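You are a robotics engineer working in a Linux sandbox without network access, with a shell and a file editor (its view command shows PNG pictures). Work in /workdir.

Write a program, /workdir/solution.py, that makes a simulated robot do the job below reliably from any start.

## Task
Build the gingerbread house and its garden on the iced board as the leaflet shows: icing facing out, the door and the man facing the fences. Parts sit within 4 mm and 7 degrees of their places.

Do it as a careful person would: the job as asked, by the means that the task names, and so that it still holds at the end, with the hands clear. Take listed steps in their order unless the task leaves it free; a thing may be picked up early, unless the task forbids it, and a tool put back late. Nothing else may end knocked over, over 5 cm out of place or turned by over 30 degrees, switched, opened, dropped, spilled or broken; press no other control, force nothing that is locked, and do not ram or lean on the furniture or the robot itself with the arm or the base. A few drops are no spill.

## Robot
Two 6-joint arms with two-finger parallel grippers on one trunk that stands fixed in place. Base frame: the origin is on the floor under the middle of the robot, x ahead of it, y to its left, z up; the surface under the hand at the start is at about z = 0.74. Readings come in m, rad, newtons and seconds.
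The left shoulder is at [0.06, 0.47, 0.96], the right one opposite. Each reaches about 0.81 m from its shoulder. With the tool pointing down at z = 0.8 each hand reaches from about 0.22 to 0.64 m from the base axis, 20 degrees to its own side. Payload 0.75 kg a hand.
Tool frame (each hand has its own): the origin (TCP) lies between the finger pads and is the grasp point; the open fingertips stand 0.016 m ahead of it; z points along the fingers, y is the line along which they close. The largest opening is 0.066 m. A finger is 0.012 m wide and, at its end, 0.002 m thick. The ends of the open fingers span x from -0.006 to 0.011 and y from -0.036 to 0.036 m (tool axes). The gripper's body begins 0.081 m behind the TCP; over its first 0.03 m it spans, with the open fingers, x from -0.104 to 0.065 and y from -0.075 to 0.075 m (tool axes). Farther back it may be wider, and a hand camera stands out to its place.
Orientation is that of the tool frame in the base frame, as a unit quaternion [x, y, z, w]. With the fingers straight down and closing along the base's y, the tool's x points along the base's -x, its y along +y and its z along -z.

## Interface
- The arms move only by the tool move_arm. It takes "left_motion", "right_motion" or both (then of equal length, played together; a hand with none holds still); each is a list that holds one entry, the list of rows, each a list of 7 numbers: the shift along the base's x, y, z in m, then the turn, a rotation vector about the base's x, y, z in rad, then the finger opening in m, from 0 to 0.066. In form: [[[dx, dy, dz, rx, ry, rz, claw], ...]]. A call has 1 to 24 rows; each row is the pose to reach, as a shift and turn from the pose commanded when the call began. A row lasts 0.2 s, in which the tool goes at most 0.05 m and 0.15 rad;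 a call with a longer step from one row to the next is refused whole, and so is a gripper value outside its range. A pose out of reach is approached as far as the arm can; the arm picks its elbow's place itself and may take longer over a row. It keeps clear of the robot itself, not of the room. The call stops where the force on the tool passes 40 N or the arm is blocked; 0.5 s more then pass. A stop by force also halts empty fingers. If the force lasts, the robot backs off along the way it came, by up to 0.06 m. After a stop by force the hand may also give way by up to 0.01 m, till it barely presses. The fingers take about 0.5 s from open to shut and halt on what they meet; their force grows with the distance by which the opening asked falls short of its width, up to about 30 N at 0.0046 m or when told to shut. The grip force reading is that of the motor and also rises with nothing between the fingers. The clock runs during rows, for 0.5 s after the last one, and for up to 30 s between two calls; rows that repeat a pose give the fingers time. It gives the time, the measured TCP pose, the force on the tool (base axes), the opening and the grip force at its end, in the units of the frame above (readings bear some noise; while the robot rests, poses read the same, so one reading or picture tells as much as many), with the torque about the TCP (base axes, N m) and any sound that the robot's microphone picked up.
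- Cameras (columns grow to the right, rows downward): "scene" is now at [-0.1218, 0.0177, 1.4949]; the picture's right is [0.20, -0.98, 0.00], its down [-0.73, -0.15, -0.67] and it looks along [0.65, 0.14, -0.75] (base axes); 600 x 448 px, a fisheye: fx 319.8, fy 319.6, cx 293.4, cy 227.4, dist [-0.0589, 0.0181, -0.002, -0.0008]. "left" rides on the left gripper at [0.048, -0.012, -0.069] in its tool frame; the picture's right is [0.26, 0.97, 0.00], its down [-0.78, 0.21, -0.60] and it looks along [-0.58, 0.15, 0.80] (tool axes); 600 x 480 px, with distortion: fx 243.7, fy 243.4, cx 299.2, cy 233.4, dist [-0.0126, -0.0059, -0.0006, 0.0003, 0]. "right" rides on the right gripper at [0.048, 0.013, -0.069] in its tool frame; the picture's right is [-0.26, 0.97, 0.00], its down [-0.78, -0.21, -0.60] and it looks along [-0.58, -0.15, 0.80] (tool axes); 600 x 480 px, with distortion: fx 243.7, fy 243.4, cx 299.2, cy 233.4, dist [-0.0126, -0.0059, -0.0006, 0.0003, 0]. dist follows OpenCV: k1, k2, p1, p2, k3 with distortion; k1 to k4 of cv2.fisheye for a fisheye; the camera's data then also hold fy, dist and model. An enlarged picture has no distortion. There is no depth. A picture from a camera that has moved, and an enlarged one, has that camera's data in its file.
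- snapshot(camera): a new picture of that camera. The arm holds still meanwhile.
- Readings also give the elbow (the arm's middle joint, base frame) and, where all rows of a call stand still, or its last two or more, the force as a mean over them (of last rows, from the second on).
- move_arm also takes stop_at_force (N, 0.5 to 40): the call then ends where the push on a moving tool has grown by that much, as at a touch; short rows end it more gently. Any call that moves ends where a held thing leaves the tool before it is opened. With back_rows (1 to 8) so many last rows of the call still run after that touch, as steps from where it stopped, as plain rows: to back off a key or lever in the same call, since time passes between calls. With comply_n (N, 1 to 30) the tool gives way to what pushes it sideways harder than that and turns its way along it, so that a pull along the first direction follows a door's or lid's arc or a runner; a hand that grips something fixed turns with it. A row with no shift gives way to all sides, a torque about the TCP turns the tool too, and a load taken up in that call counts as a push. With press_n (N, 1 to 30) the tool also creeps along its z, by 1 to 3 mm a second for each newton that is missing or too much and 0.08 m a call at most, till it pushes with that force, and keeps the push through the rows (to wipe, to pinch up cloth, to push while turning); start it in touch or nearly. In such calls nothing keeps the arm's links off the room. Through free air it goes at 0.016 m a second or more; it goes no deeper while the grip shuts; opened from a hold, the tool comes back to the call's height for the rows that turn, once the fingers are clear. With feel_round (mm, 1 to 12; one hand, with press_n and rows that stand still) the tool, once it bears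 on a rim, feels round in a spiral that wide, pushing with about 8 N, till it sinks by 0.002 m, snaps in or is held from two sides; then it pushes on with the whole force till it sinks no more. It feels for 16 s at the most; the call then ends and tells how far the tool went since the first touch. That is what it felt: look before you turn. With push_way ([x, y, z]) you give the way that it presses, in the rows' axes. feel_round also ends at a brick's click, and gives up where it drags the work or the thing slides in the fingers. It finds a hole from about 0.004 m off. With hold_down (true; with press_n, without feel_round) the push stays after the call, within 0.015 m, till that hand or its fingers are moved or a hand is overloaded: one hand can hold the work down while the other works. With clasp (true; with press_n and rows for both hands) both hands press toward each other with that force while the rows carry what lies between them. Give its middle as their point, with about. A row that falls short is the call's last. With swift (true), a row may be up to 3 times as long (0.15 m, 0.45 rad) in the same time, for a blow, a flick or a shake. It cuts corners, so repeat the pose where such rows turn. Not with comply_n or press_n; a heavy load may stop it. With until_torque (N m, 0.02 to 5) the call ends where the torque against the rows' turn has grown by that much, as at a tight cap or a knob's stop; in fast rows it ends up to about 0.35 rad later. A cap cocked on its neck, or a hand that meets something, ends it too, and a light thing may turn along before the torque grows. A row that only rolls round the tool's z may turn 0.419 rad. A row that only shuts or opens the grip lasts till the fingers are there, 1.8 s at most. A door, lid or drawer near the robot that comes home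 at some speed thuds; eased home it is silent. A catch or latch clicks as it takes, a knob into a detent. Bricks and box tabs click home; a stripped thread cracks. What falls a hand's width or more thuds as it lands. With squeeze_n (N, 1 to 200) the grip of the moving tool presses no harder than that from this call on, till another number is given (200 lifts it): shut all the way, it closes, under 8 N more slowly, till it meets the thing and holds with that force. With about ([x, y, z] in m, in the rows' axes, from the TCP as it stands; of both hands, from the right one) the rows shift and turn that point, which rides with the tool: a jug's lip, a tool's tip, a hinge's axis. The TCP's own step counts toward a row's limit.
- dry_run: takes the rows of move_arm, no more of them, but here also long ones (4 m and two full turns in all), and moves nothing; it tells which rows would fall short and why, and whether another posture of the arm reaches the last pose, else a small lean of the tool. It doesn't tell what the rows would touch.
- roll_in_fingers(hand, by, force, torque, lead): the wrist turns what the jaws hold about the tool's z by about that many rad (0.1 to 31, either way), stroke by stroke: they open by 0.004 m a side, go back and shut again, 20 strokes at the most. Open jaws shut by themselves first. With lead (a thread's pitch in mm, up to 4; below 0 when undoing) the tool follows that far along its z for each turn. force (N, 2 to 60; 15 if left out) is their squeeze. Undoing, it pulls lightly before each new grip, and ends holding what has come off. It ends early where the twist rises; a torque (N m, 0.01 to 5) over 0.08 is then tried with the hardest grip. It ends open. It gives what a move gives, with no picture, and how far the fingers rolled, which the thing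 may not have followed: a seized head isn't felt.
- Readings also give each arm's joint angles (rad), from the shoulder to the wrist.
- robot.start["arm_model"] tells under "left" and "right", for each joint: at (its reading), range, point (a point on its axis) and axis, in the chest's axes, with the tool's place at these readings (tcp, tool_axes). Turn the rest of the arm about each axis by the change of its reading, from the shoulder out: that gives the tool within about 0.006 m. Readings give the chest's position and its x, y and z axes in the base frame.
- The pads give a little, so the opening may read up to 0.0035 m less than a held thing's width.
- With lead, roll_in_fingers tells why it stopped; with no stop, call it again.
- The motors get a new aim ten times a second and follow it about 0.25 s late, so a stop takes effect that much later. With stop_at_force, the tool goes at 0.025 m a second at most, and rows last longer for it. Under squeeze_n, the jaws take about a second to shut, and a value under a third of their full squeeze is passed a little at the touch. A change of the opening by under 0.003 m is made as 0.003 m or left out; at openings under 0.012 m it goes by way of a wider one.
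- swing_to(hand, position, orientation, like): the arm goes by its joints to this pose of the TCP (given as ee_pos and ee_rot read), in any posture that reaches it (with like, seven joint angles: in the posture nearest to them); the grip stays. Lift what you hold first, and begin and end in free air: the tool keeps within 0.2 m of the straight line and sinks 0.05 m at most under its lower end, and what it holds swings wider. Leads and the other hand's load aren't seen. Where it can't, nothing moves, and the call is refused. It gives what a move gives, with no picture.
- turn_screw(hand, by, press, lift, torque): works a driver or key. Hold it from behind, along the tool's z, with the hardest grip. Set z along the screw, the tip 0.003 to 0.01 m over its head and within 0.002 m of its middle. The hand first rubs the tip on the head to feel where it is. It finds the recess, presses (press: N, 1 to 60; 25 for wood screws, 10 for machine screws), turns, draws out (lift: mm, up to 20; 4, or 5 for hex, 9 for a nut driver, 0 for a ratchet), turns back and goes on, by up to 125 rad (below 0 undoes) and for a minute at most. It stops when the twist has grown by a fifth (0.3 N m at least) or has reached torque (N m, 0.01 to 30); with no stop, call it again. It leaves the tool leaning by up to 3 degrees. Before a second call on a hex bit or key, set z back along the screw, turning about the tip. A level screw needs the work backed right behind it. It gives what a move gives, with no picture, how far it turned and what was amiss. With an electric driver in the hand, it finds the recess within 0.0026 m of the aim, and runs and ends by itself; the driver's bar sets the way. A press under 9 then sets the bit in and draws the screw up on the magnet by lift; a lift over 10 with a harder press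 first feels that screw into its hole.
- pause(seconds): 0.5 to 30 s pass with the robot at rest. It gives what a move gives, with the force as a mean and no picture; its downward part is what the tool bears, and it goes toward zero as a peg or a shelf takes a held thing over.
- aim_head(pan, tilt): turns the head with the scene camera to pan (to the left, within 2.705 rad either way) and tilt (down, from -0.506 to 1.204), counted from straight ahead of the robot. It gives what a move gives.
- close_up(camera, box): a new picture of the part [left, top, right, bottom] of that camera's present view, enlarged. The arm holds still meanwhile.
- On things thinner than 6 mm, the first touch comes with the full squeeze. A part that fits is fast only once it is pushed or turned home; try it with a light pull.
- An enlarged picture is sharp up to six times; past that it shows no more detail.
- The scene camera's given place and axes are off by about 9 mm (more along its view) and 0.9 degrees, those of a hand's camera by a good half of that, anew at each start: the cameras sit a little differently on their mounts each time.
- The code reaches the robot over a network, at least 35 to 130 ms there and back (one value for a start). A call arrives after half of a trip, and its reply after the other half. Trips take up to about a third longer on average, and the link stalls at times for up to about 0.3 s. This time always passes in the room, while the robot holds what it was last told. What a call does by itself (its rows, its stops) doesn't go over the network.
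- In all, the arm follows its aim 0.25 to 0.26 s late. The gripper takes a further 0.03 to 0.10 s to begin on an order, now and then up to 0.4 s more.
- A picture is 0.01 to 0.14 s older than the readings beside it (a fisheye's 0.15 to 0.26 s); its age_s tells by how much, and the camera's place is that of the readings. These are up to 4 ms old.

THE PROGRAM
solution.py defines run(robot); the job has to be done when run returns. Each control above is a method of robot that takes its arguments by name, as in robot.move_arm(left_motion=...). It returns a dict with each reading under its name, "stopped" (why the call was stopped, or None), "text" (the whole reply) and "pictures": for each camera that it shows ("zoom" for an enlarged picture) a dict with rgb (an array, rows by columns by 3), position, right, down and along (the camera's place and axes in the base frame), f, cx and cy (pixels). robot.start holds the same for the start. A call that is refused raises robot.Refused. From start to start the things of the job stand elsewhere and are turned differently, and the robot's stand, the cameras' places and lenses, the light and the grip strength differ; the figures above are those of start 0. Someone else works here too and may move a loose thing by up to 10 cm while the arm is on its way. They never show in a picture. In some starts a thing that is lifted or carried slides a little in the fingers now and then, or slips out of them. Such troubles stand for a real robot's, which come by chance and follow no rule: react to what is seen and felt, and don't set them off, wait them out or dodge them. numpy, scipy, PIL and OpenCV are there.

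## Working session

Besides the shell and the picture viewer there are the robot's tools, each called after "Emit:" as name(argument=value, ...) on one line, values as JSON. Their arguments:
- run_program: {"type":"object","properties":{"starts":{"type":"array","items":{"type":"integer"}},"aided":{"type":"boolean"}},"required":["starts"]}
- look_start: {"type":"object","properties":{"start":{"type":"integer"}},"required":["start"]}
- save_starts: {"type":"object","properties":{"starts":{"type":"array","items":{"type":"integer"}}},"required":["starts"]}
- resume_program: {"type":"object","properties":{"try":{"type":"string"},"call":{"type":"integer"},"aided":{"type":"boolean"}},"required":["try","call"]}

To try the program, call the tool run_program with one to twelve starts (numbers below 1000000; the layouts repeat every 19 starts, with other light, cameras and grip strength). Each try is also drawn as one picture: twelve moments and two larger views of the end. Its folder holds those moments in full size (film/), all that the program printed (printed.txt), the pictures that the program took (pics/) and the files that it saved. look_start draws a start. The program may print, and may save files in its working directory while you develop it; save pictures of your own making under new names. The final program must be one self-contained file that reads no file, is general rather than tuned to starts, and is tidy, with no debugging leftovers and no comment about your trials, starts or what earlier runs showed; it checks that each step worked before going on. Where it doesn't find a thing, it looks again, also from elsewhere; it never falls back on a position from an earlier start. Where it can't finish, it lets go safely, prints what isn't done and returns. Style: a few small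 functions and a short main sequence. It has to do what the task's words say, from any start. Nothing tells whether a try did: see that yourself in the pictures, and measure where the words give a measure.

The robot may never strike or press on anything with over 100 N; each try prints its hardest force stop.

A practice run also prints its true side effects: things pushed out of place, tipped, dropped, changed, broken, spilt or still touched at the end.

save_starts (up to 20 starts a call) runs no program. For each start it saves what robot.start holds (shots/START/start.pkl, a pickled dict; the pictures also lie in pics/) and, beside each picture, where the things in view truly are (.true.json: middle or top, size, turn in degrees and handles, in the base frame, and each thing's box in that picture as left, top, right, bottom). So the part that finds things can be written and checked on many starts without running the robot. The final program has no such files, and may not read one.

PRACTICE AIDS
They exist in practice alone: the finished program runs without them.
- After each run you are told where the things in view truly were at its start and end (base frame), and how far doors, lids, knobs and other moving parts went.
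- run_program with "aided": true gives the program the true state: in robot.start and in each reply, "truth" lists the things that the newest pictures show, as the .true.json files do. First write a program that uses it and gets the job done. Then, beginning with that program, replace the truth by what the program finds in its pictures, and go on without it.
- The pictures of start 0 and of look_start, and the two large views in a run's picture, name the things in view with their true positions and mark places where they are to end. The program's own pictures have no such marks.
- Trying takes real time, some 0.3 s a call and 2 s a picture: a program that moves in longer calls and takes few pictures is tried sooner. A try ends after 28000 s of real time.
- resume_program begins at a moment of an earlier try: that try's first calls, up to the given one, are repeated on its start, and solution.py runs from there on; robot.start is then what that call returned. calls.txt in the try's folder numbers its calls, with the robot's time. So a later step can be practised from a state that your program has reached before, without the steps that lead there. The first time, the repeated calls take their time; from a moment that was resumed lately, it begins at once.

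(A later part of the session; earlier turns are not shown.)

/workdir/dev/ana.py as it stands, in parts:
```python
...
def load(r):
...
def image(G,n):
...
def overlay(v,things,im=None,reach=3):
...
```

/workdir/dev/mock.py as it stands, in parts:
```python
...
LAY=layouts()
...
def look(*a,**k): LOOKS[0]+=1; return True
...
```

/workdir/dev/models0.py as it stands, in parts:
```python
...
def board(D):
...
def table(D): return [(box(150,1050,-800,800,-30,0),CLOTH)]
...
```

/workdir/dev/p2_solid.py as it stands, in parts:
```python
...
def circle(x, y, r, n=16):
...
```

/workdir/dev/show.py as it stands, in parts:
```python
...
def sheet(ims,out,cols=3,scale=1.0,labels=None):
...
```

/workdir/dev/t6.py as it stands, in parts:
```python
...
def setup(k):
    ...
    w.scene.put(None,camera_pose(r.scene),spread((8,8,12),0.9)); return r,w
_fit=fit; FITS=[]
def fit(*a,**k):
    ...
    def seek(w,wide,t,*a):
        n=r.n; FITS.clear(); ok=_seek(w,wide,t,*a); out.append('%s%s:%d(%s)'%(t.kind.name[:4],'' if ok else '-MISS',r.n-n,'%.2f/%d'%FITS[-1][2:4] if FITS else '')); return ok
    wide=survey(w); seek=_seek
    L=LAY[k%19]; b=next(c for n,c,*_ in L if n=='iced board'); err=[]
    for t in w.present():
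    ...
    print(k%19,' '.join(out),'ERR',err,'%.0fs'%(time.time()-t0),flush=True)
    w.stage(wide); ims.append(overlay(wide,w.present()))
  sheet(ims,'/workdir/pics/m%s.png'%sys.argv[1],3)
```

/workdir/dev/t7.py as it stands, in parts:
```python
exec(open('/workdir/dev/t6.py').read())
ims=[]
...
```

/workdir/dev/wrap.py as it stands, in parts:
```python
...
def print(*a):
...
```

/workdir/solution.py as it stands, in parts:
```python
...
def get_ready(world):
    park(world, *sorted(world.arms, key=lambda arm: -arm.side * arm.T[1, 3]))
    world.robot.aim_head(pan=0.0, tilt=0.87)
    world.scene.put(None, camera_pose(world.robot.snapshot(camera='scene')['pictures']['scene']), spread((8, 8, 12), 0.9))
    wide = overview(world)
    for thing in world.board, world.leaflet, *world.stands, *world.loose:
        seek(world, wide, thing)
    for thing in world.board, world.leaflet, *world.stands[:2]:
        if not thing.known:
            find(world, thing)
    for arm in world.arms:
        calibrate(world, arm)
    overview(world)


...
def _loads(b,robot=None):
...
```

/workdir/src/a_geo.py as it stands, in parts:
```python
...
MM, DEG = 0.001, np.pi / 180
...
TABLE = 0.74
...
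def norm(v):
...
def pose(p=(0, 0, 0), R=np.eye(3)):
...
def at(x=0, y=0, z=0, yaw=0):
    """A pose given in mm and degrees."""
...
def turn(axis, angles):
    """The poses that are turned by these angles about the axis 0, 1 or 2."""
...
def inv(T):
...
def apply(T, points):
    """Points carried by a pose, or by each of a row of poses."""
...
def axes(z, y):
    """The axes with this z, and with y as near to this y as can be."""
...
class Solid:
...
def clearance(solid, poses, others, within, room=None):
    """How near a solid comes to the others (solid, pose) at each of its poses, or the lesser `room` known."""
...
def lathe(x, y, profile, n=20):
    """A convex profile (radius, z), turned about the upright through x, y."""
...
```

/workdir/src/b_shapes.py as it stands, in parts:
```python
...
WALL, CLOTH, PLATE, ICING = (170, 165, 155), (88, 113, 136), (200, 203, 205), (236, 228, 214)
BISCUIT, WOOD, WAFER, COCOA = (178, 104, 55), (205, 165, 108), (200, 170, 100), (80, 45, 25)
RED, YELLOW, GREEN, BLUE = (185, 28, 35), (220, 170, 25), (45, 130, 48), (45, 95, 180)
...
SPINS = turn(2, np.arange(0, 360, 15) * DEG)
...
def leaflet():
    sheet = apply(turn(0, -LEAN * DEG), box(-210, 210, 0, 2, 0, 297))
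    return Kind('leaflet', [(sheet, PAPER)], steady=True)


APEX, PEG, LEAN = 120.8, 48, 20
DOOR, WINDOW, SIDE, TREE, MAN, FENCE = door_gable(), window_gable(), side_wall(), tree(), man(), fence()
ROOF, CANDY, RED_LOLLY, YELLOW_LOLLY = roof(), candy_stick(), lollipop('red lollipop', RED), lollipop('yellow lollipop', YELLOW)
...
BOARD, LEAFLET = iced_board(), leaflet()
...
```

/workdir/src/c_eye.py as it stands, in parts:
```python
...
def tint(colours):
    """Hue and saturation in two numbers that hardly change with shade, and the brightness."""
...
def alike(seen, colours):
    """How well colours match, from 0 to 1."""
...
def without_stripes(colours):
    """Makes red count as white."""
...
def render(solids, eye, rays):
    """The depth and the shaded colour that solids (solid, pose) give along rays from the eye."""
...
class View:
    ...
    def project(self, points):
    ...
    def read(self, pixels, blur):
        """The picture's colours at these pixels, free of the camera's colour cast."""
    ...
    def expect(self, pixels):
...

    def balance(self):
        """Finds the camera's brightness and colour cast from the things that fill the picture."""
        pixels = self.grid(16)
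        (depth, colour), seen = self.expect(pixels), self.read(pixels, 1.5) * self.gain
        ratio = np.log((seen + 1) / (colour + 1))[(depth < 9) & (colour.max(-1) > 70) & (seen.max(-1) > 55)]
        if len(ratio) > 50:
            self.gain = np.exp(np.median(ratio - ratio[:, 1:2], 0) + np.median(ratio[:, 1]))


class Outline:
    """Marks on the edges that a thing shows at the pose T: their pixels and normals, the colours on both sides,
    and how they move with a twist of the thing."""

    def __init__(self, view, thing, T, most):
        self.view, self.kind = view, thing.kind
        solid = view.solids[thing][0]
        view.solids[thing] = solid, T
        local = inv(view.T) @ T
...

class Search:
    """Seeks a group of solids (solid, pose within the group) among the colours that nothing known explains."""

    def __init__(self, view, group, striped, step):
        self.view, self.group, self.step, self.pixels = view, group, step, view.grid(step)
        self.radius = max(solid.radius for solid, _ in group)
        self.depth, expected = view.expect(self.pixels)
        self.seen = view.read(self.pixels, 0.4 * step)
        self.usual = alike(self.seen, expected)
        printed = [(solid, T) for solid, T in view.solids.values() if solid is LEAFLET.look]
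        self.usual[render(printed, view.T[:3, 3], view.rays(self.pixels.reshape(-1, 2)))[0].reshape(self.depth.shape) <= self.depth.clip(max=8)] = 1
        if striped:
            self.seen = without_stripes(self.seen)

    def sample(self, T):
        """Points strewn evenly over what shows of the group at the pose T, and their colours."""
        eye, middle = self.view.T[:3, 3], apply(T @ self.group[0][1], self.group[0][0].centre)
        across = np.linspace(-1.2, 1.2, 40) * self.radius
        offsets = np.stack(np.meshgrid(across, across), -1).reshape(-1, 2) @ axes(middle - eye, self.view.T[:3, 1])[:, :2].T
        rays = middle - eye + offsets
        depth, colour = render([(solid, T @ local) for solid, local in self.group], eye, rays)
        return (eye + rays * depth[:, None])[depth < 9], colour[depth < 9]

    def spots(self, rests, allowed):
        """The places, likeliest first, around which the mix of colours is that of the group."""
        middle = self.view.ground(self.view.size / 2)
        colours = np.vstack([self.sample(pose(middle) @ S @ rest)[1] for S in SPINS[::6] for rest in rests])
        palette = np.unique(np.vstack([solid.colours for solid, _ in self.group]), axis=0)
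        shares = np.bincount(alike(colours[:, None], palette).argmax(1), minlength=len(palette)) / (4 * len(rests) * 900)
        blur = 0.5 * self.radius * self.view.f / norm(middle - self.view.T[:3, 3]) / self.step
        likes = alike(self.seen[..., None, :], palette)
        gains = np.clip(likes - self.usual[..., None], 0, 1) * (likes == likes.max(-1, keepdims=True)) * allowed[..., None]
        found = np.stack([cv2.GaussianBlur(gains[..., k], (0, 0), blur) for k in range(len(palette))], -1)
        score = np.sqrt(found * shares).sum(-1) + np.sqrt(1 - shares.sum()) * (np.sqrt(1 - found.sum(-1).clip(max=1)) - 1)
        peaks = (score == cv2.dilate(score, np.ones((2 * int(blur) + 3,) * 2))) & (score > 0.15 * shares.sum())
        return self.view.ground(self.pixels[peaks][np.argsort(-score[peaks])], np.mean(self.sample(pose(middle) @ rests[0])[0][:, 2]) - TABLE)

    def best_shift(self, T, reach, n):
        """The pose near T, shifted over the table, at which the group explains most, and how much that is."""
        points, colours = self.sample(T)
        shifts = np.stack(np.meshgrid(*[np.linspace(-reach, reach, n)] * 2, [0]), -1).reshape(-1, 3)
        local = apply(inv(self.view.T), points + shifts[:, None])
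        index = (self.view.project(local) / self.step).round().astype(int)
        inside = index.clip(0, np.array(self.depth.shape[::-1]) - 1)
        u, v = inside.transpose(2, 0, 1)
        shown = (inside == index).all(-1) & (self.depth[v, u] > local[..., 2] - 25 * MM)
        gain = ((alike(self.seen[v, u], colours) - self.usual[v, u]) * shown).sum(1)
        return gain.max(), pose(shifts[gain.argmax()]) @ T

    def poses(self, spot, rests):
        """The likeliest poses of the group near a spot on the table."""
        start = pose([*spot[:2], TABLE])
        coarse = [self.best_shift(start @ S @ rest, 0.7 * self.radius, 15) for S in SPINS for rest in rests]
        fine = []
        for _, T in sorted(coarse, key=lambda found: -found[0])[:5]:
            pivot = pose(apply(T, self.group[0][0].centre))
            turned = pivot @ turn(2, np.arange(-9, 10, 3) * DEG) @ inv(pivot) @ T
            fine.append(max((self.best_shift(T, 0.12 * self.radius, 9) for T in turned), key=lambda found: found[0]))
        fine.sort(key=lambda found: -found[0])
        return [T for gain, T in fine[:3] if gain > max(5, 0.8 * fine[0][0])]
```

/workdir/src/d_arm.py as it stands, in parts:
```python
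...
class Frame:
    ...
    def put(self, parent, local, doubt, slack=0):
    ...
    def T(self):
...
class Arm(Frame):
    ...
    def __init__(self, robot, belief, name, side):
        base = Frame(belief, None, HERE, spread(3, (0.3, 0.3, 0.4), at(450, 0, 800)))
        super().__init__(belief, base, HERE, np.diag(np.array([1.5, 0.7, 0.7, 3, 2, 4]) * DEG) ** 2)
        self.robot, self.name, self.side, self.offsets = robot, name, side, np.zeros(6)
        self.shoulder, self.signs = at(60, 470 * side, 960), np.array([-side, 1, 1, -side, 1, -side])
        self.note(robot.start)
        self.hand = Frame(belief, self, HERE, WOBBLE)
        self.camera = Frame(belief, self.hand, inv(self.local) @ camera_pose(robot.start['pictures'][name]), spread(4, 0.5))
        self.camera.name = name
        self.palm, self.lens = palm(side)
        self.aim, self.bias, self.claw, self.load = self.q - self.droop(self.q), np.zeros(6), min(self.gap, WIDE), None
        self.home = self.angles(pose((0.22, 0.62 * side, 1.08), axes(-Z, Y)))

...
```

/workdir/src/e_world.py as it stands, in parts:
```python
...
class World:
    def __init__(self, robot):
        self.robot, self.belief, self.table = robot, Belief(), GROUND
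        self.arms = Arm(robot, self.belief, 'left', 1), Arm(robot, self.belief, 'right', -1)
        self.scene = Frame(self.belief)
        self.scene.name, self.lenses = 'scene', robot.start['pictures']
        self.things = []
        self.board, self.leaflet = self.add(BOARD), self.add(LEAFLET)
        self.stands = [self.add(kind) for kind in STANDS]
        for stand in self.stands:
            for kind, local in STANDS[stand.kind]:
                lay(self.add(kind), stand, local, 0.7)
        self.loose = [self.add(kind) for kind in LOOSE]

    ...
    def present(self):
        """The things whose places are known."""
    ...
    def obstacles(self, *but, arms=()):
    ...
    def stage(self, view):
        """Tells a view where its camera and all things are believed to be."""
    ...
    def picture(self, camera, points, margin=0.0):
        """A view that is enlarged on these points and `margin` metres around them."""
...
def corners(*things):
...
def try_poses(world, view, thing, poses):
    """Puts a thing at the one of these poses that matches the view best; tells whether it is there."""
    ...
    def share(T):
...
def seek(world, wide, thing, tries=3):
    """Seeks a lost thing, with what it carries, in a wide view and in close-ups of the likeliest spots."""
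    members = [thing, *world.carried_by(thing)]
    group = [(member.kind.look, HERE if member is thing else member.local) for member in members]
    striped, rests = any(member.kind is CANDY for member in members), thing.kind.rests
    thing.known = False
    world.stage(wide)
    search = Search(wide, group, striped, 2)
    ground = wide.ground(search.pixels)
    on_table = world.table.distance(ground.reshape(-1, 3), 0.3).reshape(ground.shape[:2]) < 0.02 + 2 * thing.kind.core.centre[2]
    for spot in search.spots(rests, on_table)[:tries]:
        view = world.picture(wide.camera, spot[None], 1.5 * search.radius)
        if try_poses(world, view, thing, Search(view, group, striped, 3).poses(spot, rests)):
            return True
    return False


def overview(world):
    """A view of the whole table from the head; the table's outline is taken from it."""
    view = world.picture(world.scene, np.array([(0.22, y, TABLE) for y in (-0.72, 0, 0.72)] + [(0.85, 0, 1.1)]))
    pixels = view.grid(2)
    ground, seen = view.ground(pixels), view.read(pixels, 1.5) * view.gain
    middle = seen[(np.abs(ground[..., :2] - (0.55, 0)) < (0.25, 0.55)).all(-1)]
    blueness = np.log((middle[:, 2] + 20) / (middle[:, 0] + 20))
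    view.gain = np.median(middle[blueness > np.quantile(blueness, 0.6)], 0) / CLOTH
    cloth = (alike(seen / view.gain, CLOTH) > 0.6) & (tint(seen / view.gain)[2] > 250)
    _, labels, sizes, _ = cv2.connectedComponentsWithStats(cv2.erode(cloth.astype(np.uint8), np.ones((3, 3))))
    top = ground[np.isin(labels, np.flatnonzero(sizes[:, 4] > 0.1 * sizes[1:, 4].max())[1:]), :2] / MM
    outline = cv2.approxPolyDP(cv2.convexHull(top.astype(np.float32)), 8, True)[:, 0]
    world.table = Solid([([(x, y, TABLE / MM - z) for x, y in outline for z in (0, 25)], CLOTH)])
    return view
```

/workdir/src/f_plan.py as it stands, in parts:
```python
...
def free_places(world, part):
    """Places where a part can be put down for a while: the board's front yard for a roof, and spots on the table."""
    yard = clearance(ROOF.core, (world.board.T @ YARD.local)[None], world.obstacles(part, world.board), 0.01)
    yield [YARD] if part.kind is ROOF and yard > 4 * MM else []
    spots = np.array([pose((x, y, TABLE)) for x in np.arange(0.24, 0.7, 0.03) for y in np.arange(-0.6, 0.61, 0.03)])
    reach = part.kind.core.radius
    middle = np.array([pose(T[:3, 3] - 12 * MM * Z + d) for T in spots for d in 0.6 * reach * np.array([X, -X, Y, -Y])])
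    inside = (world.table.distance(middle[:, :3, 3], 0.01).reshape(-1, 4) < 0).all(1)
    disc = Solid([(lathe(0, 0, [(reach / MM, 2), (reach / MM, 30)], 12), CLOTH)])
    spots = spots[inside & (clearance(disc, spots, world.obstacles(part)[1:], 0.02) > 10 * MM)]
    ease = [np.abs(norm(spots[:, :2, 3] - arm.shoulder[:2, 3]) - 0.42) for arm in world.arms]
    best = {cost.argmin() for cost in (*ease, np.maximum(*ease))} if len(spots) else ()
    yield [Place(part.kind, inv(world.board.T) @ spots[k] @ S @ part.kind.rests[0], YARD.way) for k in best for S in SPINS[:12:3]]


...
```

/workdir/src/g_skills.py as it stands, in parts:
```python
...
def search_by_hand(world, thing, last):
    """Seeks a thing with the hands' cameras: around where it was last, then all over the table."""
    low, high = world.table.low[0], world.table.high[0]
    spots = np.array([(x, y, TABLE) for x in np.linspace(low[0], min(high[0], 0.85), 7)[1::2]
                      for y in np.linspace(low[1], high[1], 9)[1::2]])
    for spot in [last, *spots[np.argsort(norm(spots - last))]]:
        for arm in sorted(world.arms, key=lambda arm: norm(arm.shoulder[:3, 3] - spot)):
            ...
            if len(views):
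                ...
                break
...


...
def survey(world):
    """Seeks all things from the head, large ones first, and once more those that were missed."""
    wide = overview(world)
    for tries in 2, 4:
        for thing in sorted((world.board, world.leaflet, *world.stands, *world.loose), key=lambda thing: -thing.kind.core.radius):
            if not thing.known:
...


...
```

View /workdir/pics/m.png

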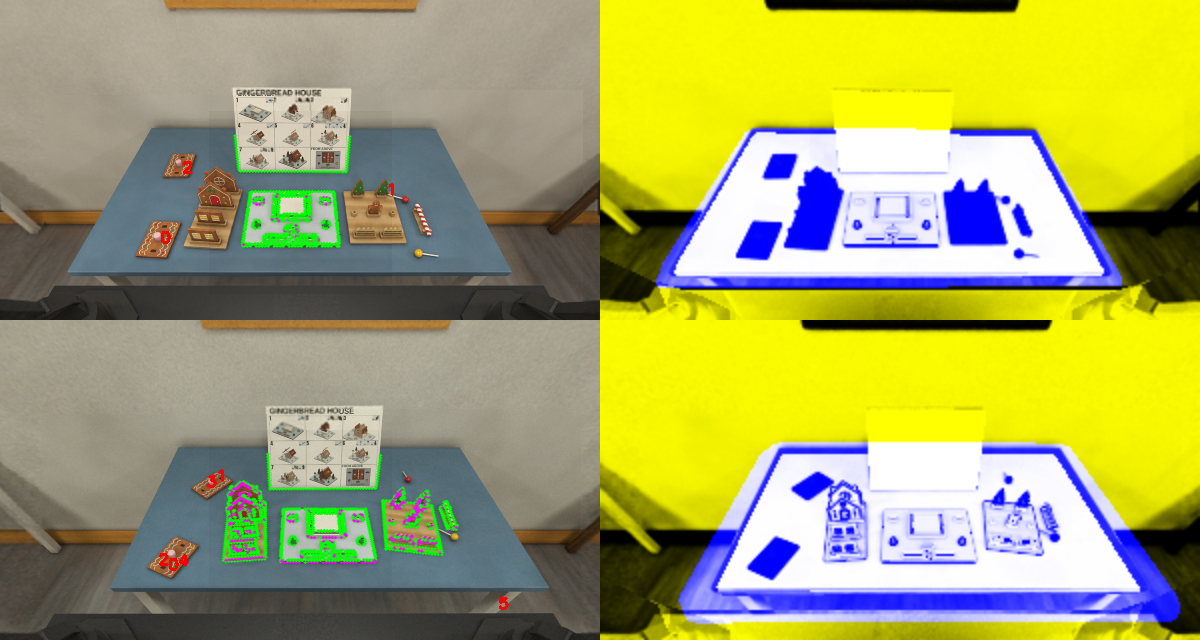

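```bash
cd /workdir; timeout 100 python - <<'EOF'
t=open('src/c_eye.py').read()
a=t.index("class Search:")
t=t[:a]+'''class Search:
    """Seeks a group of solids (solid, pose within the group) among the colours that nothing known explains."""

    def __init__(self, view, group, step):
        self.view, self.group, self.step, pixels = view, group, step, view.grid(step)
        self.radius = max(solid.radius for solid, _ in group)
        self.palette = 0.9 * np.unique(np.vstack([solid.colours for solid, _ in group]), axis=0)
        self.depth, expected = view.expect(pixels)
        seen, leaflets = view.read(pixels, 0.4 * step), [item for item in view.solids.values() if item[0] is LEAFLET.look]
        printed = render(leaflets, view.T[:3, 3], view.rays(pixels).reshape(-1, 3))[0].reshape(self.depth.shape)
        usual = np.where(printed <= self.depth.clip(max=8), 1, alike(seen, expected))
        if any(solid is CANDY.look for solid, _ in group):
            seen = without_stripes(seen)
        self.gains = alike(seen[..., None, :], self.palette) - usual[..., None]

    def cells(self, points):
        """The rows and columns of the grid in which points show, and whether they do."""
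        local = apply(inv(self.view.T), points)
        index = (self.view.project(local) / self.step).round().astype(int)
        inside = index.clip(0, np.array(self.depth.shape[::-1]) - 1)
        u, v = inside[..., 0], inside[..., 1]
        return v, u, (u == index[..., 0]) & (v == index[..., 1]) & (self.depth[v, u] > local[..., 2] - 25 * MM)

    def explains(self, T, shifts, n):
        """How much the group explains at the pose T with each of these shifts: in all, and of what shows of it.
        It is sampled by n x n rays."""
        eye, middle = self.view.T[:3, 3], apply(T @ self.group[0][1], self.group[0][0].centre)
        across = np.linspace(-1.1, 1.1, n) * self.radius
        offsets = np.stack(np.meshgrid(across, across), -1).reshape(-1, 2) @ axes(middle - eye, self.view.T[:3, 1])[:, :2].T
        rays = middle - eye + offsets
        depth, colour = render([(solid, T @ local) for solid, local in self.group], eye, rays)
        v, u, shown = self.cells((eye + rays * depth[:, None])[depth < 9] + shifts[:, None])
        gain = (self.gains[v, u, alike(colour[depth < 9, None], self.palette).argmax(1)] * shown).sum(1)
        return gain, gain / (shown.sum(1) + 3)

    def spots(self, rests, table):
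        """The likeliest spots for the group, of those on the table."""
        spots = table_spots(table, self.radius / 6)
        v, u, shown = self.cells(spots + self.group[0][0].centre[2].clip(0.008, 0.012) * Z)
        blur = 0.3 * self.radius * self.view.f / norm(spots.mean(0) - self.view.T[:3, 3]) / self.step
        hints = sum(np.sqrt(cv2.GaussianBlur(gain.clip(0.3) - 0.3, (0, 0), blur)) for gain in self.gains.transpose(2, 0, 1))
        spots = spots[np.argsort(-hints[v, u] * shown)[:900]]
        middle = spots.mean(0)
        gain = np.max([self.explains(pose(middle) @ S @ rest, spots - middle, 26)[0] for S in SPINS for rest in rests[:3]], 0)
        while gain.max() > 2:
            yield (spot := spots[gain.argmax()])
            gain[norm(spots - spot) < 0.8 * self.radius] = 0

    def poses(self, spot, rests):
        """The likeliest poses of the group near a spot."""
        def best(poses, reach, n):
            shifts = np.stack(np.meshgrid(*[np.linspace(-reach, reach, n) * self.radius] * 2, [0]), -1).reshape(-1, 3)
            found = [(T, *self.explains(T, shifts, 40)) for T in poses]
            return sorted(((gain[k], share[k], pose(shifts[k]) @ T) for T, gain, share in found for k in [gain.argmax()]),
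                          key=lambda item: -item[0])

        fine = []
        for *_, T in best([pose(spot) @ S @ rest for S in SPINS for rest in rests], 0.6, 13)[:5]:
            pivot = pose(apply(T, self.group[0][0].centre))
            fine.append(best(pivot @ turn(2, np.arange(-9, 10, 3) * DEG) @ inv(pivot) @ T, 0.12, 9)[0])
        fine.sort(key=lambda item: -item[0])
        self.share = fine[0][1]
        return [T for gain, share, T in fine[:3] if gain > 0.8 * fine[0][0] and share > 0.2]


def table_spots(table, spacing, margin=0.0):
    """A grid of spots on the table's top that lie `margin` inside its edge."""
    grid = [np.arange(table.low[0, k], table.high[0, k], spacing) for k in (0, 1)]
    spots, sides = np.stack(np.meshgrid(*grid, [TABLE]), -1).reshape(-1, 3), table.planes[np.abs(table.planes[:, 2]) < 0.5]
    return spots[(spots @ sides[:, :3].T + sides[:, 3]).max(1) < -margin]
'''
open('src/c_eye.py','w').write(t)
t=open('src/e_world.py').read()
a=t.index("    striped, rests = any("); b=t.index("def overview")
t=t[:a]+'''    thing.known = False
    world.stage(wide)
    search = Search(wide, group, 2)
    for spot in itertools.islice(search.spots(thing.kind.rests, world.table), tries):
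        view = world.picture(wide.camera, spot[None], 1.5 * search.radius)
        if try_poses(world, view, thing, Search(view, group, 3).poses(spot, thing.kind.rests)):
            return True
    return False


'''+t[b:]
open('src/e_world.py','w').write(t)
t=open('src/g_skills.py').read()
t=t.replace('''        for thing in sorted((world.board, world.leaflet, *world.stands, *world.loose), key=lambda thing: -thing.kind.core.radius):''','''        for thing in world.board, world.leaflet, *world.stands, *world.loose:''').replace("large ones first, and once","and once")
t=t.replace('''    low, high = world.table.low[0], world.table.high[0]
    spots = np.array([(x, y, TABLE) for x in np.linspace(low[0], min(high[0], 0.85), 7)[1::2]
                      for y in np.linspace(low[1], high[1], 9)[1::2]])
''','''    spots = table_spots(world.table, 0.26)
''')
open('src/g_skills.py','w').write(t)
t=open('src/c_eye.py').read()
t=t.replace("grid = [np.arange(table.low[0, k], table.high[0, k], spacing) for k in (0, 1)]","grid = [np.arange(table.low[0, k] + 0.3 * spacing, table.high[0, k], spacing) for k in (0, 1)]")
open('src/c_eye.py','w').write(t)
t=open('src/f_plan.py').read()
a=t.index("    spots = np.array([pose((x, y, TABLE))"); b=t.index("    ease = ")
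t=t[:a]+'''    reach = part.kind.core.radius
    spots = np.array([pose(spot) for spot in table_spots(world.table, 0.03, 0.7 * reach + 0.01)])
    disc = Solid([(lathe(0, 0, [(reach / MM, 2), (reach / MM, 30)], 12), CLOTH)])
    spots = spots[clearance(disc, spots, world.obstacles(part)[1:], 0.02) > 10 * MM]
'''+t[b:]
open('src/f_plan.py','w').write(t)
t=open('dev/t6.py').read()
t=t.replace("_fit=fit; FITS=[]","_poses=Search.poses; SH=[]\ndef poses(s,*a):\n    r=_poses(s,*a); SH.append(round(s.share,2)); return r\nSearch.poses=poses\n_fit=fit; FITS=[]").replace("FITS.clear();","FITS.clear(); SH.clear();").replace("'%s%s:%d(%s)'","'%s%s:%s(%s)'").replace("r.n-n,'%.2f","','.join(map(str,SH)),'%.2f")
open('dev/t6.py','w').write(t)
EOF
(timeout 550 python dev/t6.py 19 20 21 22 23 24 > /tmp/a.txt 2>&1 &  timeout 550 python dev/t6.py 25 26 27 28 29 30 > /tmp/b.txt 2>&1; wait); cat /tmp/a.txt /tmp/b.txt | sed 's/0\.\([0-9]\)/.\1/g'
```

```text
0 iced-MISS:.02,.02() leaf:.31(.51/140) wall:.32,.49(.74/374) trim:.65(.78/320) cand-MISS:-.44,-.38() roof:.45(.84/450) roof:.42(.78/450) red -MISS:-.39,-.42() yell-MISS:-.39,-.42() iced:.58(.87/450) cand:.6(.74/207) red -MISS:.2,.21,.2,.18(.22/139) yell:.21,.5(.74/123) ERR [] 19s
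1 iced-MISS:-.01,-.11() leaf:.14,.3(.68/65) wall:.53(.82/450) trim:.69(.83/428) cand-MISS:-.39,-.37() roof:.47(.82/450) roof:.5(.89/450) red -MISS:-.38,-.37() yell-MISS:-.38,-.37() iced:.58(.88/450) cand:.59(.65/145) red -MISS:.17() yell:.49(.82/137) ERR [] 17s
2 iced-MISS:-.02,.09() leaf:.29(.75/88) wall:.36,.54(.82/450) trim:.71(.88/450) cand-MISS:-.41,-.26() roof:.54(.90/450) roof:.52(.87/450) red -MISS:-.36,-.35() yell-MISS:-.36,-.35() iced:.57(.89/450) cand:.61(.79/187) red -MISS:.38,.16,.15(.28/102) yell:.55(.79/115) ERR [] 17s
3 iced-MISS:-.02,-.11() leaf-MISS:.08,.48(.32/450) wall:.52(.74/413) trim:.72(.78/450) cand-MISS:-.26,-.37() roof:.45(.87/450) roof:.43(.74/450) red -MISS:-.05,-.08() yell-MISS:-.05,-.08() iced:.09,.55,.52(.89/450) leaf:.4(.65/84) cand:.59(.81/255) red -MISS:.23,.12,.18,.47(.40/83) yell:.54(.86/133) ERR [] 21s
4 iced-MISS:-.04,-.08() leaf:.11,.31(.75/67) wall:.52(.79/393) trim:.68(.76/438) cand:.28,.63(.78/226) roof:.47(.82/450) roof:.53(.90/450) red -MISS:-.37,-.38() yell-MISS:-.37,-.38() iced:.59(.88/450) red :.47(.90/187) yell:.64(.70/178) ERR [] 18s
5 iced-MISS:-.02,.07() leaf:.15,.3(.72/72) wall:.58(.81/429) trim:.7(.84/450) cand:-.37,.58(.64/163) roof:.54(.89/450) roof:.5(.87/450) red -MISS:-.35,-.35() yell-MISS:-.38,-.3() iced:.58(.88/450) red -MISS:.21,.24(.34/32) yell:.6(.81/148) ERR ['yellow lollipop 18'] 17s
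6 iced-MISS:-.0,-.1() leaf-MISS:.09,.45(.34/450) wall:.51(.80/323) trim:.68(.77/379) cand-MISS:.36,-.24(.05/215) roof:.49(.86/450) roof:.45(.84/450) red -MISS:-.4,-.4() yell-MISS:-.4,-.4() iced:.25,.54(.88/450) leaf:.37(.88/168) cand:.63(.78/230) red -MISS:() yell:.55(.86/155) ERR [] 16s
7 iced-MISS:-.02,-.12() leaf-MISS:.14,.46(.47/450) wall:.39,.57(.76/450) trim:.71(.80/437) cand-MISS:-.47,-.16() roof:.44(.76/450) roof:.51(.85/450) red -MISS:-.25,-.43() yell-MISS:-.25,-.43() iced:.09,.57(.84/450) leaf:.43(.70/86) cand:.61(.79/263) red :.1,.23,.2,.39(.84/164) yell:.55(.68/125) ERR [] 21s
8 iced-MISS:-.01,.1() leaf:.12,.29(.74/69) wall:.55(.86/446) trim:.72(.86/389) cand:.28,.66(.73/183) roof:.5(.85/450) roof:.54(.94/450) red -MISS:-.34,-.37() yell-MISS:-.34,-.37() iced:.61(.90/450) red -MISS:.11,.27(.26/72) yell-MISS:.11,.27(.38/34) ERR [] 18s
9 iced-MISS:.01,-.12() leaf-MISS:.12,.26(.42/158) wall:.52(.81/377) trim:.67(.73/433) cand-MISS:.37,-.27(.21/224) roof:.5(.91/450) roof:.47(.84/450) red -MISS:-.37,-.31() yell-MISS:-.37,-.31() iced:.07,.33,.54(.90/450) leaf:.4(.81/118) cand:.6(.76/226) red -MISS:() yell:.61(.87/168) ERR [] 17s
10 iced-MISS:.04,.02() leaf:.32(.68/148) wall:.56(.71/371) trim:.71(.83/364) cand-MISS:-.41,-.31() roof:.57(.86/450) roof:.5(.80/450) red -MISS:-.36,-.35() yell-MISS:-.36,-.35() iced:.58(.90/450) cand:.58(.78/237) red :.57,.38(.87/167) yell:.54(.80/109) ERR [] 18s
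11 iced-MISS:-.05,-.12() leaf-MISS:.09,.51(.23/436) wall:.54(.80/450) trim:.7(.79/450) cand-MISS:-.27,.19() roof:.47(.88/450) roof:.44(.82/450) red -MISS:-.29,-.43() yell-MISS:-.29,-.43() iced:.2,.16,.56(.88/450) leaf:.44(.73/123) cand:.65(.82/287) red -MISS:() yell:.55(.84/133) ERR ['yellow lollipop 8'] 17s
```

```bash
cd /workdir; cat > dev/t8.py <<'EOF'
exec(open('/workdir/dev/t6.py').read())
G=load('7:0')
print([(m['cam'][0],np.round(_loads(m['before'])[2]['gain'],2).tolist()) for m in G['meas']])
ims=[]
for k in (22,25,29):
    r,w=setup(k); wide=overview(w); b=next(c for n,c,*_ in LAY[k%19] if n=='iced board')
    w.board.put(None,pose([*b[:2],TABLE])@at(yaw=-90),0); look(w,w.scene,w.board); look(w,w.scene,w.board)
    w.leaflet.put(None,w.board.T@at(0,228),0)
    v=w.picture(w.scene,corners(w.leaflet),0.04); im=np.ascontiguousarray(v.image.astype(np.uint8))
    # triangulate the sheet from its four corners
    g=cv2.GaussianBlur(v.image.sum(2),(0,0),1)
    for p in v.project(apply(inv(v.T),corners(w.leaflet))): cv2.circle(im,tuple(p.round().astype(int)),2,(255,0,0),-1)
    ims.append(im); print(v.f,v.c,(inv(w.board.T)@v.T)[:3].round(4).tolist())
sheet(ims,'/workdir/pics/m.png',3)
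EOF
timeout 200 python dev/t8.py
```

```text
[('s', [0.98, 0.96, 0.91]), ('s', [0.91, 0.9, 0.86]), ('s', [0.89, 0.88, 0.84]), ('s', [0.9, 0.89, 0.85]), ('s', [0.85, 0.84, 0.8]), ('s', [0.89, 0.88, 0.84]), ('s', [0.94, 0.94, 0.9]), ('s', [0.86, 0.85, 0.81]), ('s', [0.91, 0.91, 0.87]), ('l', [0.9, 0.86, 0.79]), ('l', [1.03, 0.97, 0.89]), ('l', [1.08, 1.04, 0.97]), ('l', [1.08, 1.04, 0.98]), ('l', [1.02, 0.98, 0.91]), ('l', [0.96, 0.94, 0.9]), ('l', [1.13, 1.09, 1.03]), ('r', [0.93, 0.89, 0.8]), ('r', [0.92, 0.89, 0.79]), ('r', [0.9, 0.87, 0.79]), ('r', [0.91, 0.89, 0.82]), ('r', [0.9, 0.87, 0.79]), ('r', [0.98, 0.96, 0.87]), ('r', [0.98, 0.96, 0.89])]
1038.7334177951313 [244.12 494.03] [[0.9999, -0.001, -0.0114, -0.0402], [0.0066, -0.7606, 0.6491, -0.576], [-0.0093, -0.6492, -0.7606, 0.7636]]
1064.4779145680425 [338.54 490.7 ] [[1.0, 0.0014, 0.0044, 0.028], [-0.0018, -0.7514, 0.6598, -0.5974], [0.0043, -0.6598, -0.7514, 0.7667]]
1050.516539543468 [179.82 498.11] [[0.9999, -0.0136, 0.0059, -0.1176], [-0.0141, -0.7454, 0.6665, -0.5877], [-0.0047, -0.6665, -0.7455, 0.7526]]
```

View /workdir/pics/m.png

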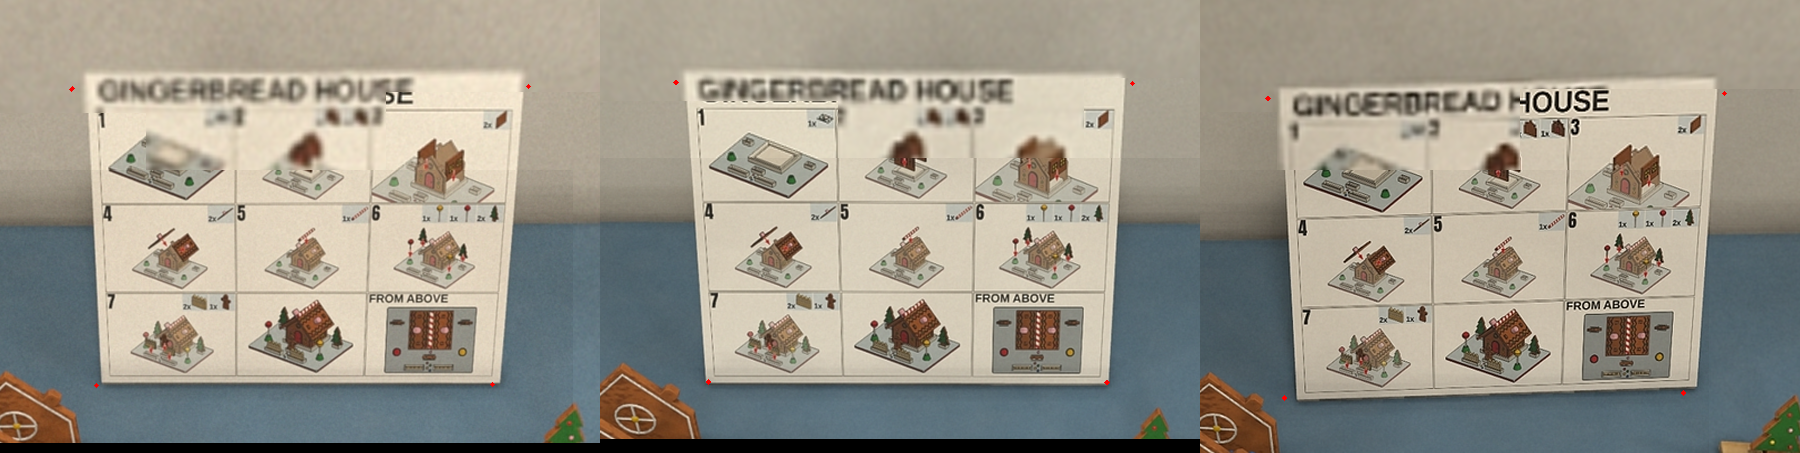

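```bash
cd /workdir; timeout 100 python - <<'EOF'
import numpy as np
from scipy.optimize import least_squares
T=np.array([[1.0, 0.0014, 0.0044, 0.028], [-0.0018, -0.7514, 0.6598, -0.5974], [0.0043, -0.6598, -0.7514, 0.7667]]); f=1064.48;c=np.array([338.54,490.7])
def res(x):
    x0,y0,w,h,l=x; P=np.array([[x0+s*w,y0+t*h*np.sin(l),t*h*np.cos(l)] for t in(1,0) for s in(-1,1)]); p=(P-T[:,3])@T[:,:3]
    return (p[:,:2]/p[:,2:]*f+c-[[84,70],[524,75],[107,382],[507,383]]).ravel()
r=least_squares(res,[0,.228,.21,.297,.4]); print(r.x,np.degrees(r.x[4]),r.fun.round(1))
def sub(f,a,b,n=1):
    t=open('src/'+f).read(); assert t.count(a)>=1,(f,a); open('src/'+f,'w').write(t.replace(a,b) if n==0 else t.replace(a,b,n))
t=open('src/c_eye.py').read()
a=t.index("    def balance"); b=t.index("class Outline")
t=t[:a]+'''    def balance(self):
        """Finds the camera's brightness and colour cast from the things that fill this and its earlier pictures."""
        pixels = self.grid(16)
        (depth, colour), seen = self.expect(pixels), self.read(pixels, 1.5) * self.gain
        ratio = np.log((seen + 1) / (colour + 1))[(depth < 9) & (colour.max(-1) > 70) & (seen.max(-1) > 55)]
        if len(ratio) > 50:
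            self.camera.gains.append(np.exp(np.median(ratio - ratio[:, 1:2], 0) + np.median(ratio[:, 1])))
        self.gain = np.median(self.camera.gains[-9:], 0)


'''+t[b:]
open('src/c_eye.py','w').write(t)
sub('d_arm.py',"        self.camera.name = name\n","        self.camera.name, self.camera.gains = name, [np.ones(3)]\n")
sub('e_world.py',"self.scene.name, self.lenses = 'scene', robot.start['pictures']","self.scene.name, self.scene.gains, self.lenses = 'scene', [np.ones(3)], robot.start['pictures']")
sub('e_world.py',"    cloth = (alike(seen","    world.scene.gains = [view.gain] * 9\n    cloth = (alike(seen")
sub('g_skills.py',"    for tries in 2, 4:\n        for thing in world.board, world.leaflet,","    for tries in 3, 5:\n        for thing in world.leaflet, world.board,")
EOF
```

```text
[-0.00061467  0.22730569  0.21037268  0.30376533  0.50669051] 29.031227839141007 [ 0.3  1.8  0.4 -1.8 -0.3  0.1 -0.4 -0.1]
```

```bash
cd /workdir; sed -i 's/APEX, PEG, LEAN = 120.8, 48, 20/APEX, PEG, LEAN = 120.8, 48, 29/; s/box(-210, 210, 0, 2, 0, 297)/box(-210, 210, 0, 2, 0, 303)/' src/b_shapes.py
(timeout 550 python dev/t6.py 19 20 21 22 23 24 > /tmp/a.txt 2>&1 &  timeout 550 python dev/t6.py 25 26 27 28 29 30 > /tmp/b.txt 2>&1; wait); cat /tmp/a.txt /tmp/b.txt | sed 's/0\.\([0-9]\)/.\1/g; s/\/450//g'
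```

```text
0 leaf:.33(.99/336) iced:.59(.85) wall:.33,.53(.75/385) trim:.69(.78/424) cand:.34,.27,.58(.72/207) roof:.42(.78) roof:.45(.86) red -MISS:() yell:.39,.49(.75/126) red -MISS:() ERR [] 12s
1 leaf:.35(1.00/315) iced:.59(.90) wall:.52(.81/405) trim:.69(.83/382) cand:.59(.63/142) roof:.43(.81) roof:.47(.89) red -MISS:() yell:.47(.83/137) red -MISS:.44(.50/22) ERR [] 11s
2 leaf:.38(.78/313) iced:.58(.88) wall:.53(.77/399) trim:.71(.85/375) cand:.6(.79/184) roof:.51(.91) roof:.5(.86) red -MISS:.15() yell:.58(.81/119) red -MISS:() ERR [] 11s
3 leaf:.39(.97/340) iced:.58(.88) wall:.35,.56(.63/349) trim:.7(.78/380) cand:.6(.80/254) roof:.41(.72) roof:.43(.87) red -MISS:.23(.49/134) yell:.51(.86/132) red -MISS:() ERR [] 12s
4 leaf:.37(.95/337) iced:.57(.88) wall:.53(.82) trim:.67(.77/391) cand:.27,.27,.62(.66/143) roof:.5(.91) roof:.46(.79) red :.43(.89/187) yell:.64(.72/180) ERR [] 11s
5 leaf:.38(.99/341) iced:.58(.89) wall:.55(.79/389) trim:.71(.82/410) cand:.58(.61/152) roof:.54(.86) roof:.47(.84) red :.2,.37(.72/170) yell:.62(.80/152) ERR [] 11s
6 leaf:.37(.99/333) iced:.58(.87) wall:.56(.83) trim:.71(.79/408) cand:.62(.78/228) roof:.47(.88) roof:.42(.83) red -MISS:.14() yell:.5(.88/156) red -MISS:() ERR [] 11s
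7 leaf:.36(.58/242) iced:.6(.72) wall:.35,.56(.76) trim:.69(.84) cand:.28,.62(.74/262) roof:.5(.86) roof:.45(.79) red -MISS:.42,.43,.42(.28/103) yell:.55(.71/126) red -MISS:.43,.44,.42,.44,.15(.28/102) ERR [] 17s
8 leaf:.4(.91/442) iced:.59(.90) wall:.57(.85/433) trim:.72(.85/384) cand:.65(.74/182) roof:.51(.85) roof:.53(.92) red -MISS:.46(.45/29) yell-MISS:.4(.41/29) red -MISS:.44(.45/29) yell-MISS:.48(.41/29) ERR [] 12s
9 leaf:.36(.93/337) iced:.63(.90) wall:.55(.85/448) trim:.67(.67/400) cand:.26,.29,.55(.72/235) roof:.43(.86) roof:.47(.92) red -MISS:() yell:.57(.85/169) red -MISS:() ERR [] 11s
10 leaf:.36(.96/275) iced:.58(.90) wall:.35,.57(.81/413) trim:.71(.83/367) cand:.59(.70/129) roof:.55(.87) roof:.49(.82) red :.36(.89/168) yell:.55(.79/104) ERR [] 11s
11 leaf:.38(.98/339) iced:.6(.88) wall:.55(.81/439) trim:.7(.81/411) cand:.63(.72/202) roof:.48(.90) roof:.37(.81) red -MISS:() yell:.52(.80/134) red -MISS:() ERR ['yellow lollipop 9'] 9s
```

```bash
cd /workdir; timeout 100 python - <<'EOF'
def sub(f,a,b,n=1):
    t=open('src/'+f).read(); assert t.count(a)>=1,(f,a); open('src/'+f,'w').write(t.replace(a,b) if n==0 else t.replace(a,b,n))
sub('c_eye.py',"""        hints = sum(np.sqrt(cv2.GaussianBlur(gain.clip(0.3) - 0.3, (0, 0), blur)) for gain in self.gains.transpose(2, 0, 1))
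        spots = spots[np.argsort(-hints[v, u] * shown)[:900]]
""","""        hints = [cv2.GaussianBlur(gain.clip(0.2), (0, 0), blur)[v, u] * shown for gain in self.gains.transpose(2, 0, 1)]
        spots = spots[np.unique([np.argsort(-hint)[:500] for hint in hints])]
""")
sub('c_eye.py',"blur = 0.3 * self.radius","blur = 0.4 * self.radius")
t=open('dev/t6.py').read()
t=t.replace("return ok\n","\n        if not ok or 'red' in t.kind.name:\n            im=r.last.copy(); cv2.putText(im,'%d %s'%(k%19,out[-1]),(5,30),0,0.9,(255,255,0),2); ims.append(im)\n        return ok\n").replace("; ims.append(overlay(wide,w.present()))","").replace("%sys.argv[1],3)","%sys.argv[1],5,0.4)")
open('dev/t6.py','w').write(t)
EOF
(timeout 550 python dev/t6.py 19 20 21 22 23 24 > /tmp/a.txt 2>&1 &  timeout 550 python dev/t6.py 25 26 27 28 29 30 > /tmp/b.txt 2>&1; wait); cat /tmp/a.txt /tmp/b.txt | sed 's/0\.\([0-9]\)/.\1/g; s/\/450//g; s/leaf.*trim:[^ ]*//; s/roof:[^ ]* //g'
```

```text
0  cand:.34,.27,.58(.74/200) red -MISS:() yell:.39,.52(.73/134) red -MISS:() ERR ['yellow lollipop 15'] 13s
1  cand:.6(.63/144) red -MISS:.4,.09(.50/20) yell:.48(.84/139) red -MISS:.49(.20/30) ERR ['yellow lollipop 24'] 14s
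2  cand:.61(.77/186) red -MISS:.12() yell:.58(.81/119) red -MISS:() ERR [] 13s
3  cand:.59(.81/252) red -MISS:.21(.48/132) yell:.52(.85/131) red -MISS:() ERR [] 13s
4  cand:.27,.27,.62(.66/143) red :.43(.89/187) yell:.64(.72/180) ERR [] 13s
5  cand:.58(.61/152) red :.2,.38(.70/168) yell:.63(.81/151) ERR [] 12s
6  cand:.62(.77/230) red -MISS:() yell:.53(.87/157) red -MISS:() ERR [] 11s
7  cand:.28,.61(.72/264) red -MISS:.42,.42,.44(.28/96) yell:.54(.70/126) red -MISS:.42,.44,.43,.34,.43(.26/110) ERR [] 18s
8  cand:.27,.63(.74/179) red -MISS:() yell-MISS:() red -MISS:() yell-MISS:() ERR [] 11s
9  cand:.57(.76/228) red -MISS:() yell:.37(.59/167) red -MISS:() ERR ['yellow lollipop 26'] 11s
10  cand:.59(.70/129) red :.33(.89/168) yell:.55(.80/104) ERR [] 12s
11  cand:.29,.62(.72/202) red -MISS:() yell:.52(.80/134) red -MISS:() ERR ['yellow lollipop 9'] 12s
```

View /workdir/pics/m25.png

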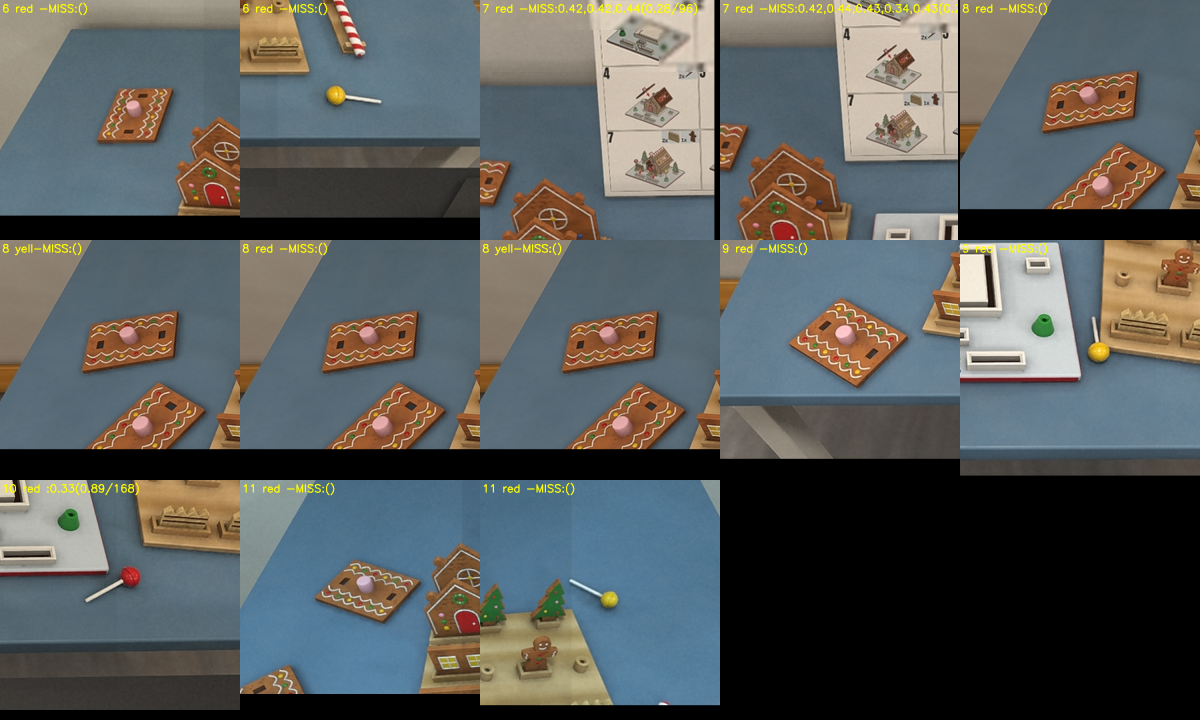

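```bash
cd /workdir; cat > dev/t9.py <<'EOF'
exec(open('/workdir/dev/t6.py').read())
for k in (19,21,22,24,25,27,28,29,30):
    r,w=setup(k); wide=overview(w); L=LAY[k%19]; b=next(c for n,c,*_ in L if n=='iced board')
    w.board.put(None,pose([*b[:2],TABLE])@at(yaw=-90),0); look(w,w.scene,w.board); look(w,w.scene,w.board); w.stage(wide)
    s=''
    for n,c,yaw,tilt in L:
        if 'lolli' in n:
            head=apply(pose(c)@at(yaw=yaw)@turn(0,tilt*DEG),[0,0,0.026]); 
            for v in (wide,w.picture(w.scene,head[None],0.06)):
                u=v.project(apply(inv(v.T),head)); R=int(v.f*0.012); g=u+np.stack(np.meshgrid(*[np.arange(-R,R+1)]*2),-1)
                col=v.read(g,0.8).reshape(-1,3); a,bb,l=tint(col); top=np.argsort(-(a+bb*(n[0]=='y')))[:len(a)//4]
                s+=' %s %s a%.2f b%.2f|'%(n[0],np.median(col[top],0).round(),np.median(a[top]),np.median(bb[top]))
    print(k%19,wide.gain,s)
print(tint(RED),tint(YELLOW),tint(BISCUIT),tint(WOOD))
EOF
timeout 200 python dev/t9.py
```

```text
0 [1.03 1.02 0.93]  r [ 96. 110. 121.] a-0.04 b-0.04| r [ 83. 102. 121.] a-0.05 b-0.05| y [116. 119. 119.] a-0.01 b-0.01| y [123. 126. 130.] a-0.01 b-0.01|
2 [1.04 0.97 0.87]  r [124. 133. 140.] a-0.02 b-0.02| r [153. 158. 163.] a-0.01 b-0.01| y [118. 132. 145.] a-0.03 b-0.03| y [116. 122. 130.] a-0.02 b-0.02|
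3 [1.14 1.08 0.98]  r [113. 129. 141.] a-0.03 b-0.03| r [108. 120. 132.] a-0.03 b-0.02| y [142. 132.  72.] a0.02 b0.14| y [159. 141.  68.] a0.05 b0.17|
5 [0.99 0.95 0.88]  r [87. 58. 63.] a0.13 b-0.02| r [76. 22. 26.] a0.30 b-0.02| y [110.  88.  61.] a0.08 b0.09| y [91. 69. 43.] a0.09 b0.11|
6 [1.06 1.03 0.94]  r [160. 131.  91.] a0.07 b0.09| r [157. 126.  83.] a0.07 b0.10| y [139. 152. 165.] a-0.02 b-0.02| y [192. 199. 207.] a-0.01 b-0.01|
8 [0.95 0.89 0.81]  r [161.  47.  51.] a0.39 b-0.01| r [157.  32.  36.] a0.48 b-0.01| y [54. 54. 56.] a0.00 b-0.01| y [53. 53. 55.] a0.00 b-0.01|
9 [1.13 1.1  1.05]  r [145. 153. 161.] a-0.02 b-0.02| r [208. 213. 220.] a-0.01 b-0.01| y [191. 157.  38.] a0.08 b0.28| y [205. 165.  24.] a0.09 b0.32|
10 [0.98 0.93 0.85]  r [69. 65. 77.] a0.03 b-0.05| r [66. 80. 95.] a-0.05 b-0.06| y [112. 125. 135.] a-0.04 b-0.03| y [ 91. 112. 130.] a-0.05 b-0.05|
11 [0.96 1.1  1.13]  r [162.  46.  51.] a0.39 b-0.02| r [160.  38.  42.] a0.45 b-0.02| y [128. 138. 149.] a-0.02 b-0.02| y [172. 174. 180.] a-0.00 b-0.01|
(np.float32(0.5528169), np.float32(-0.024647888), np.float32(284.0)) (np.float32(0.11086474), np.float32(0.32150775), np.float32(451.0)) (np.float32(0.19839142), np.float32(0.1313673), np.float32(373.0)) (np.float32(0.07782101), np.float32(0.11089494), np.float32(514.0))
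```

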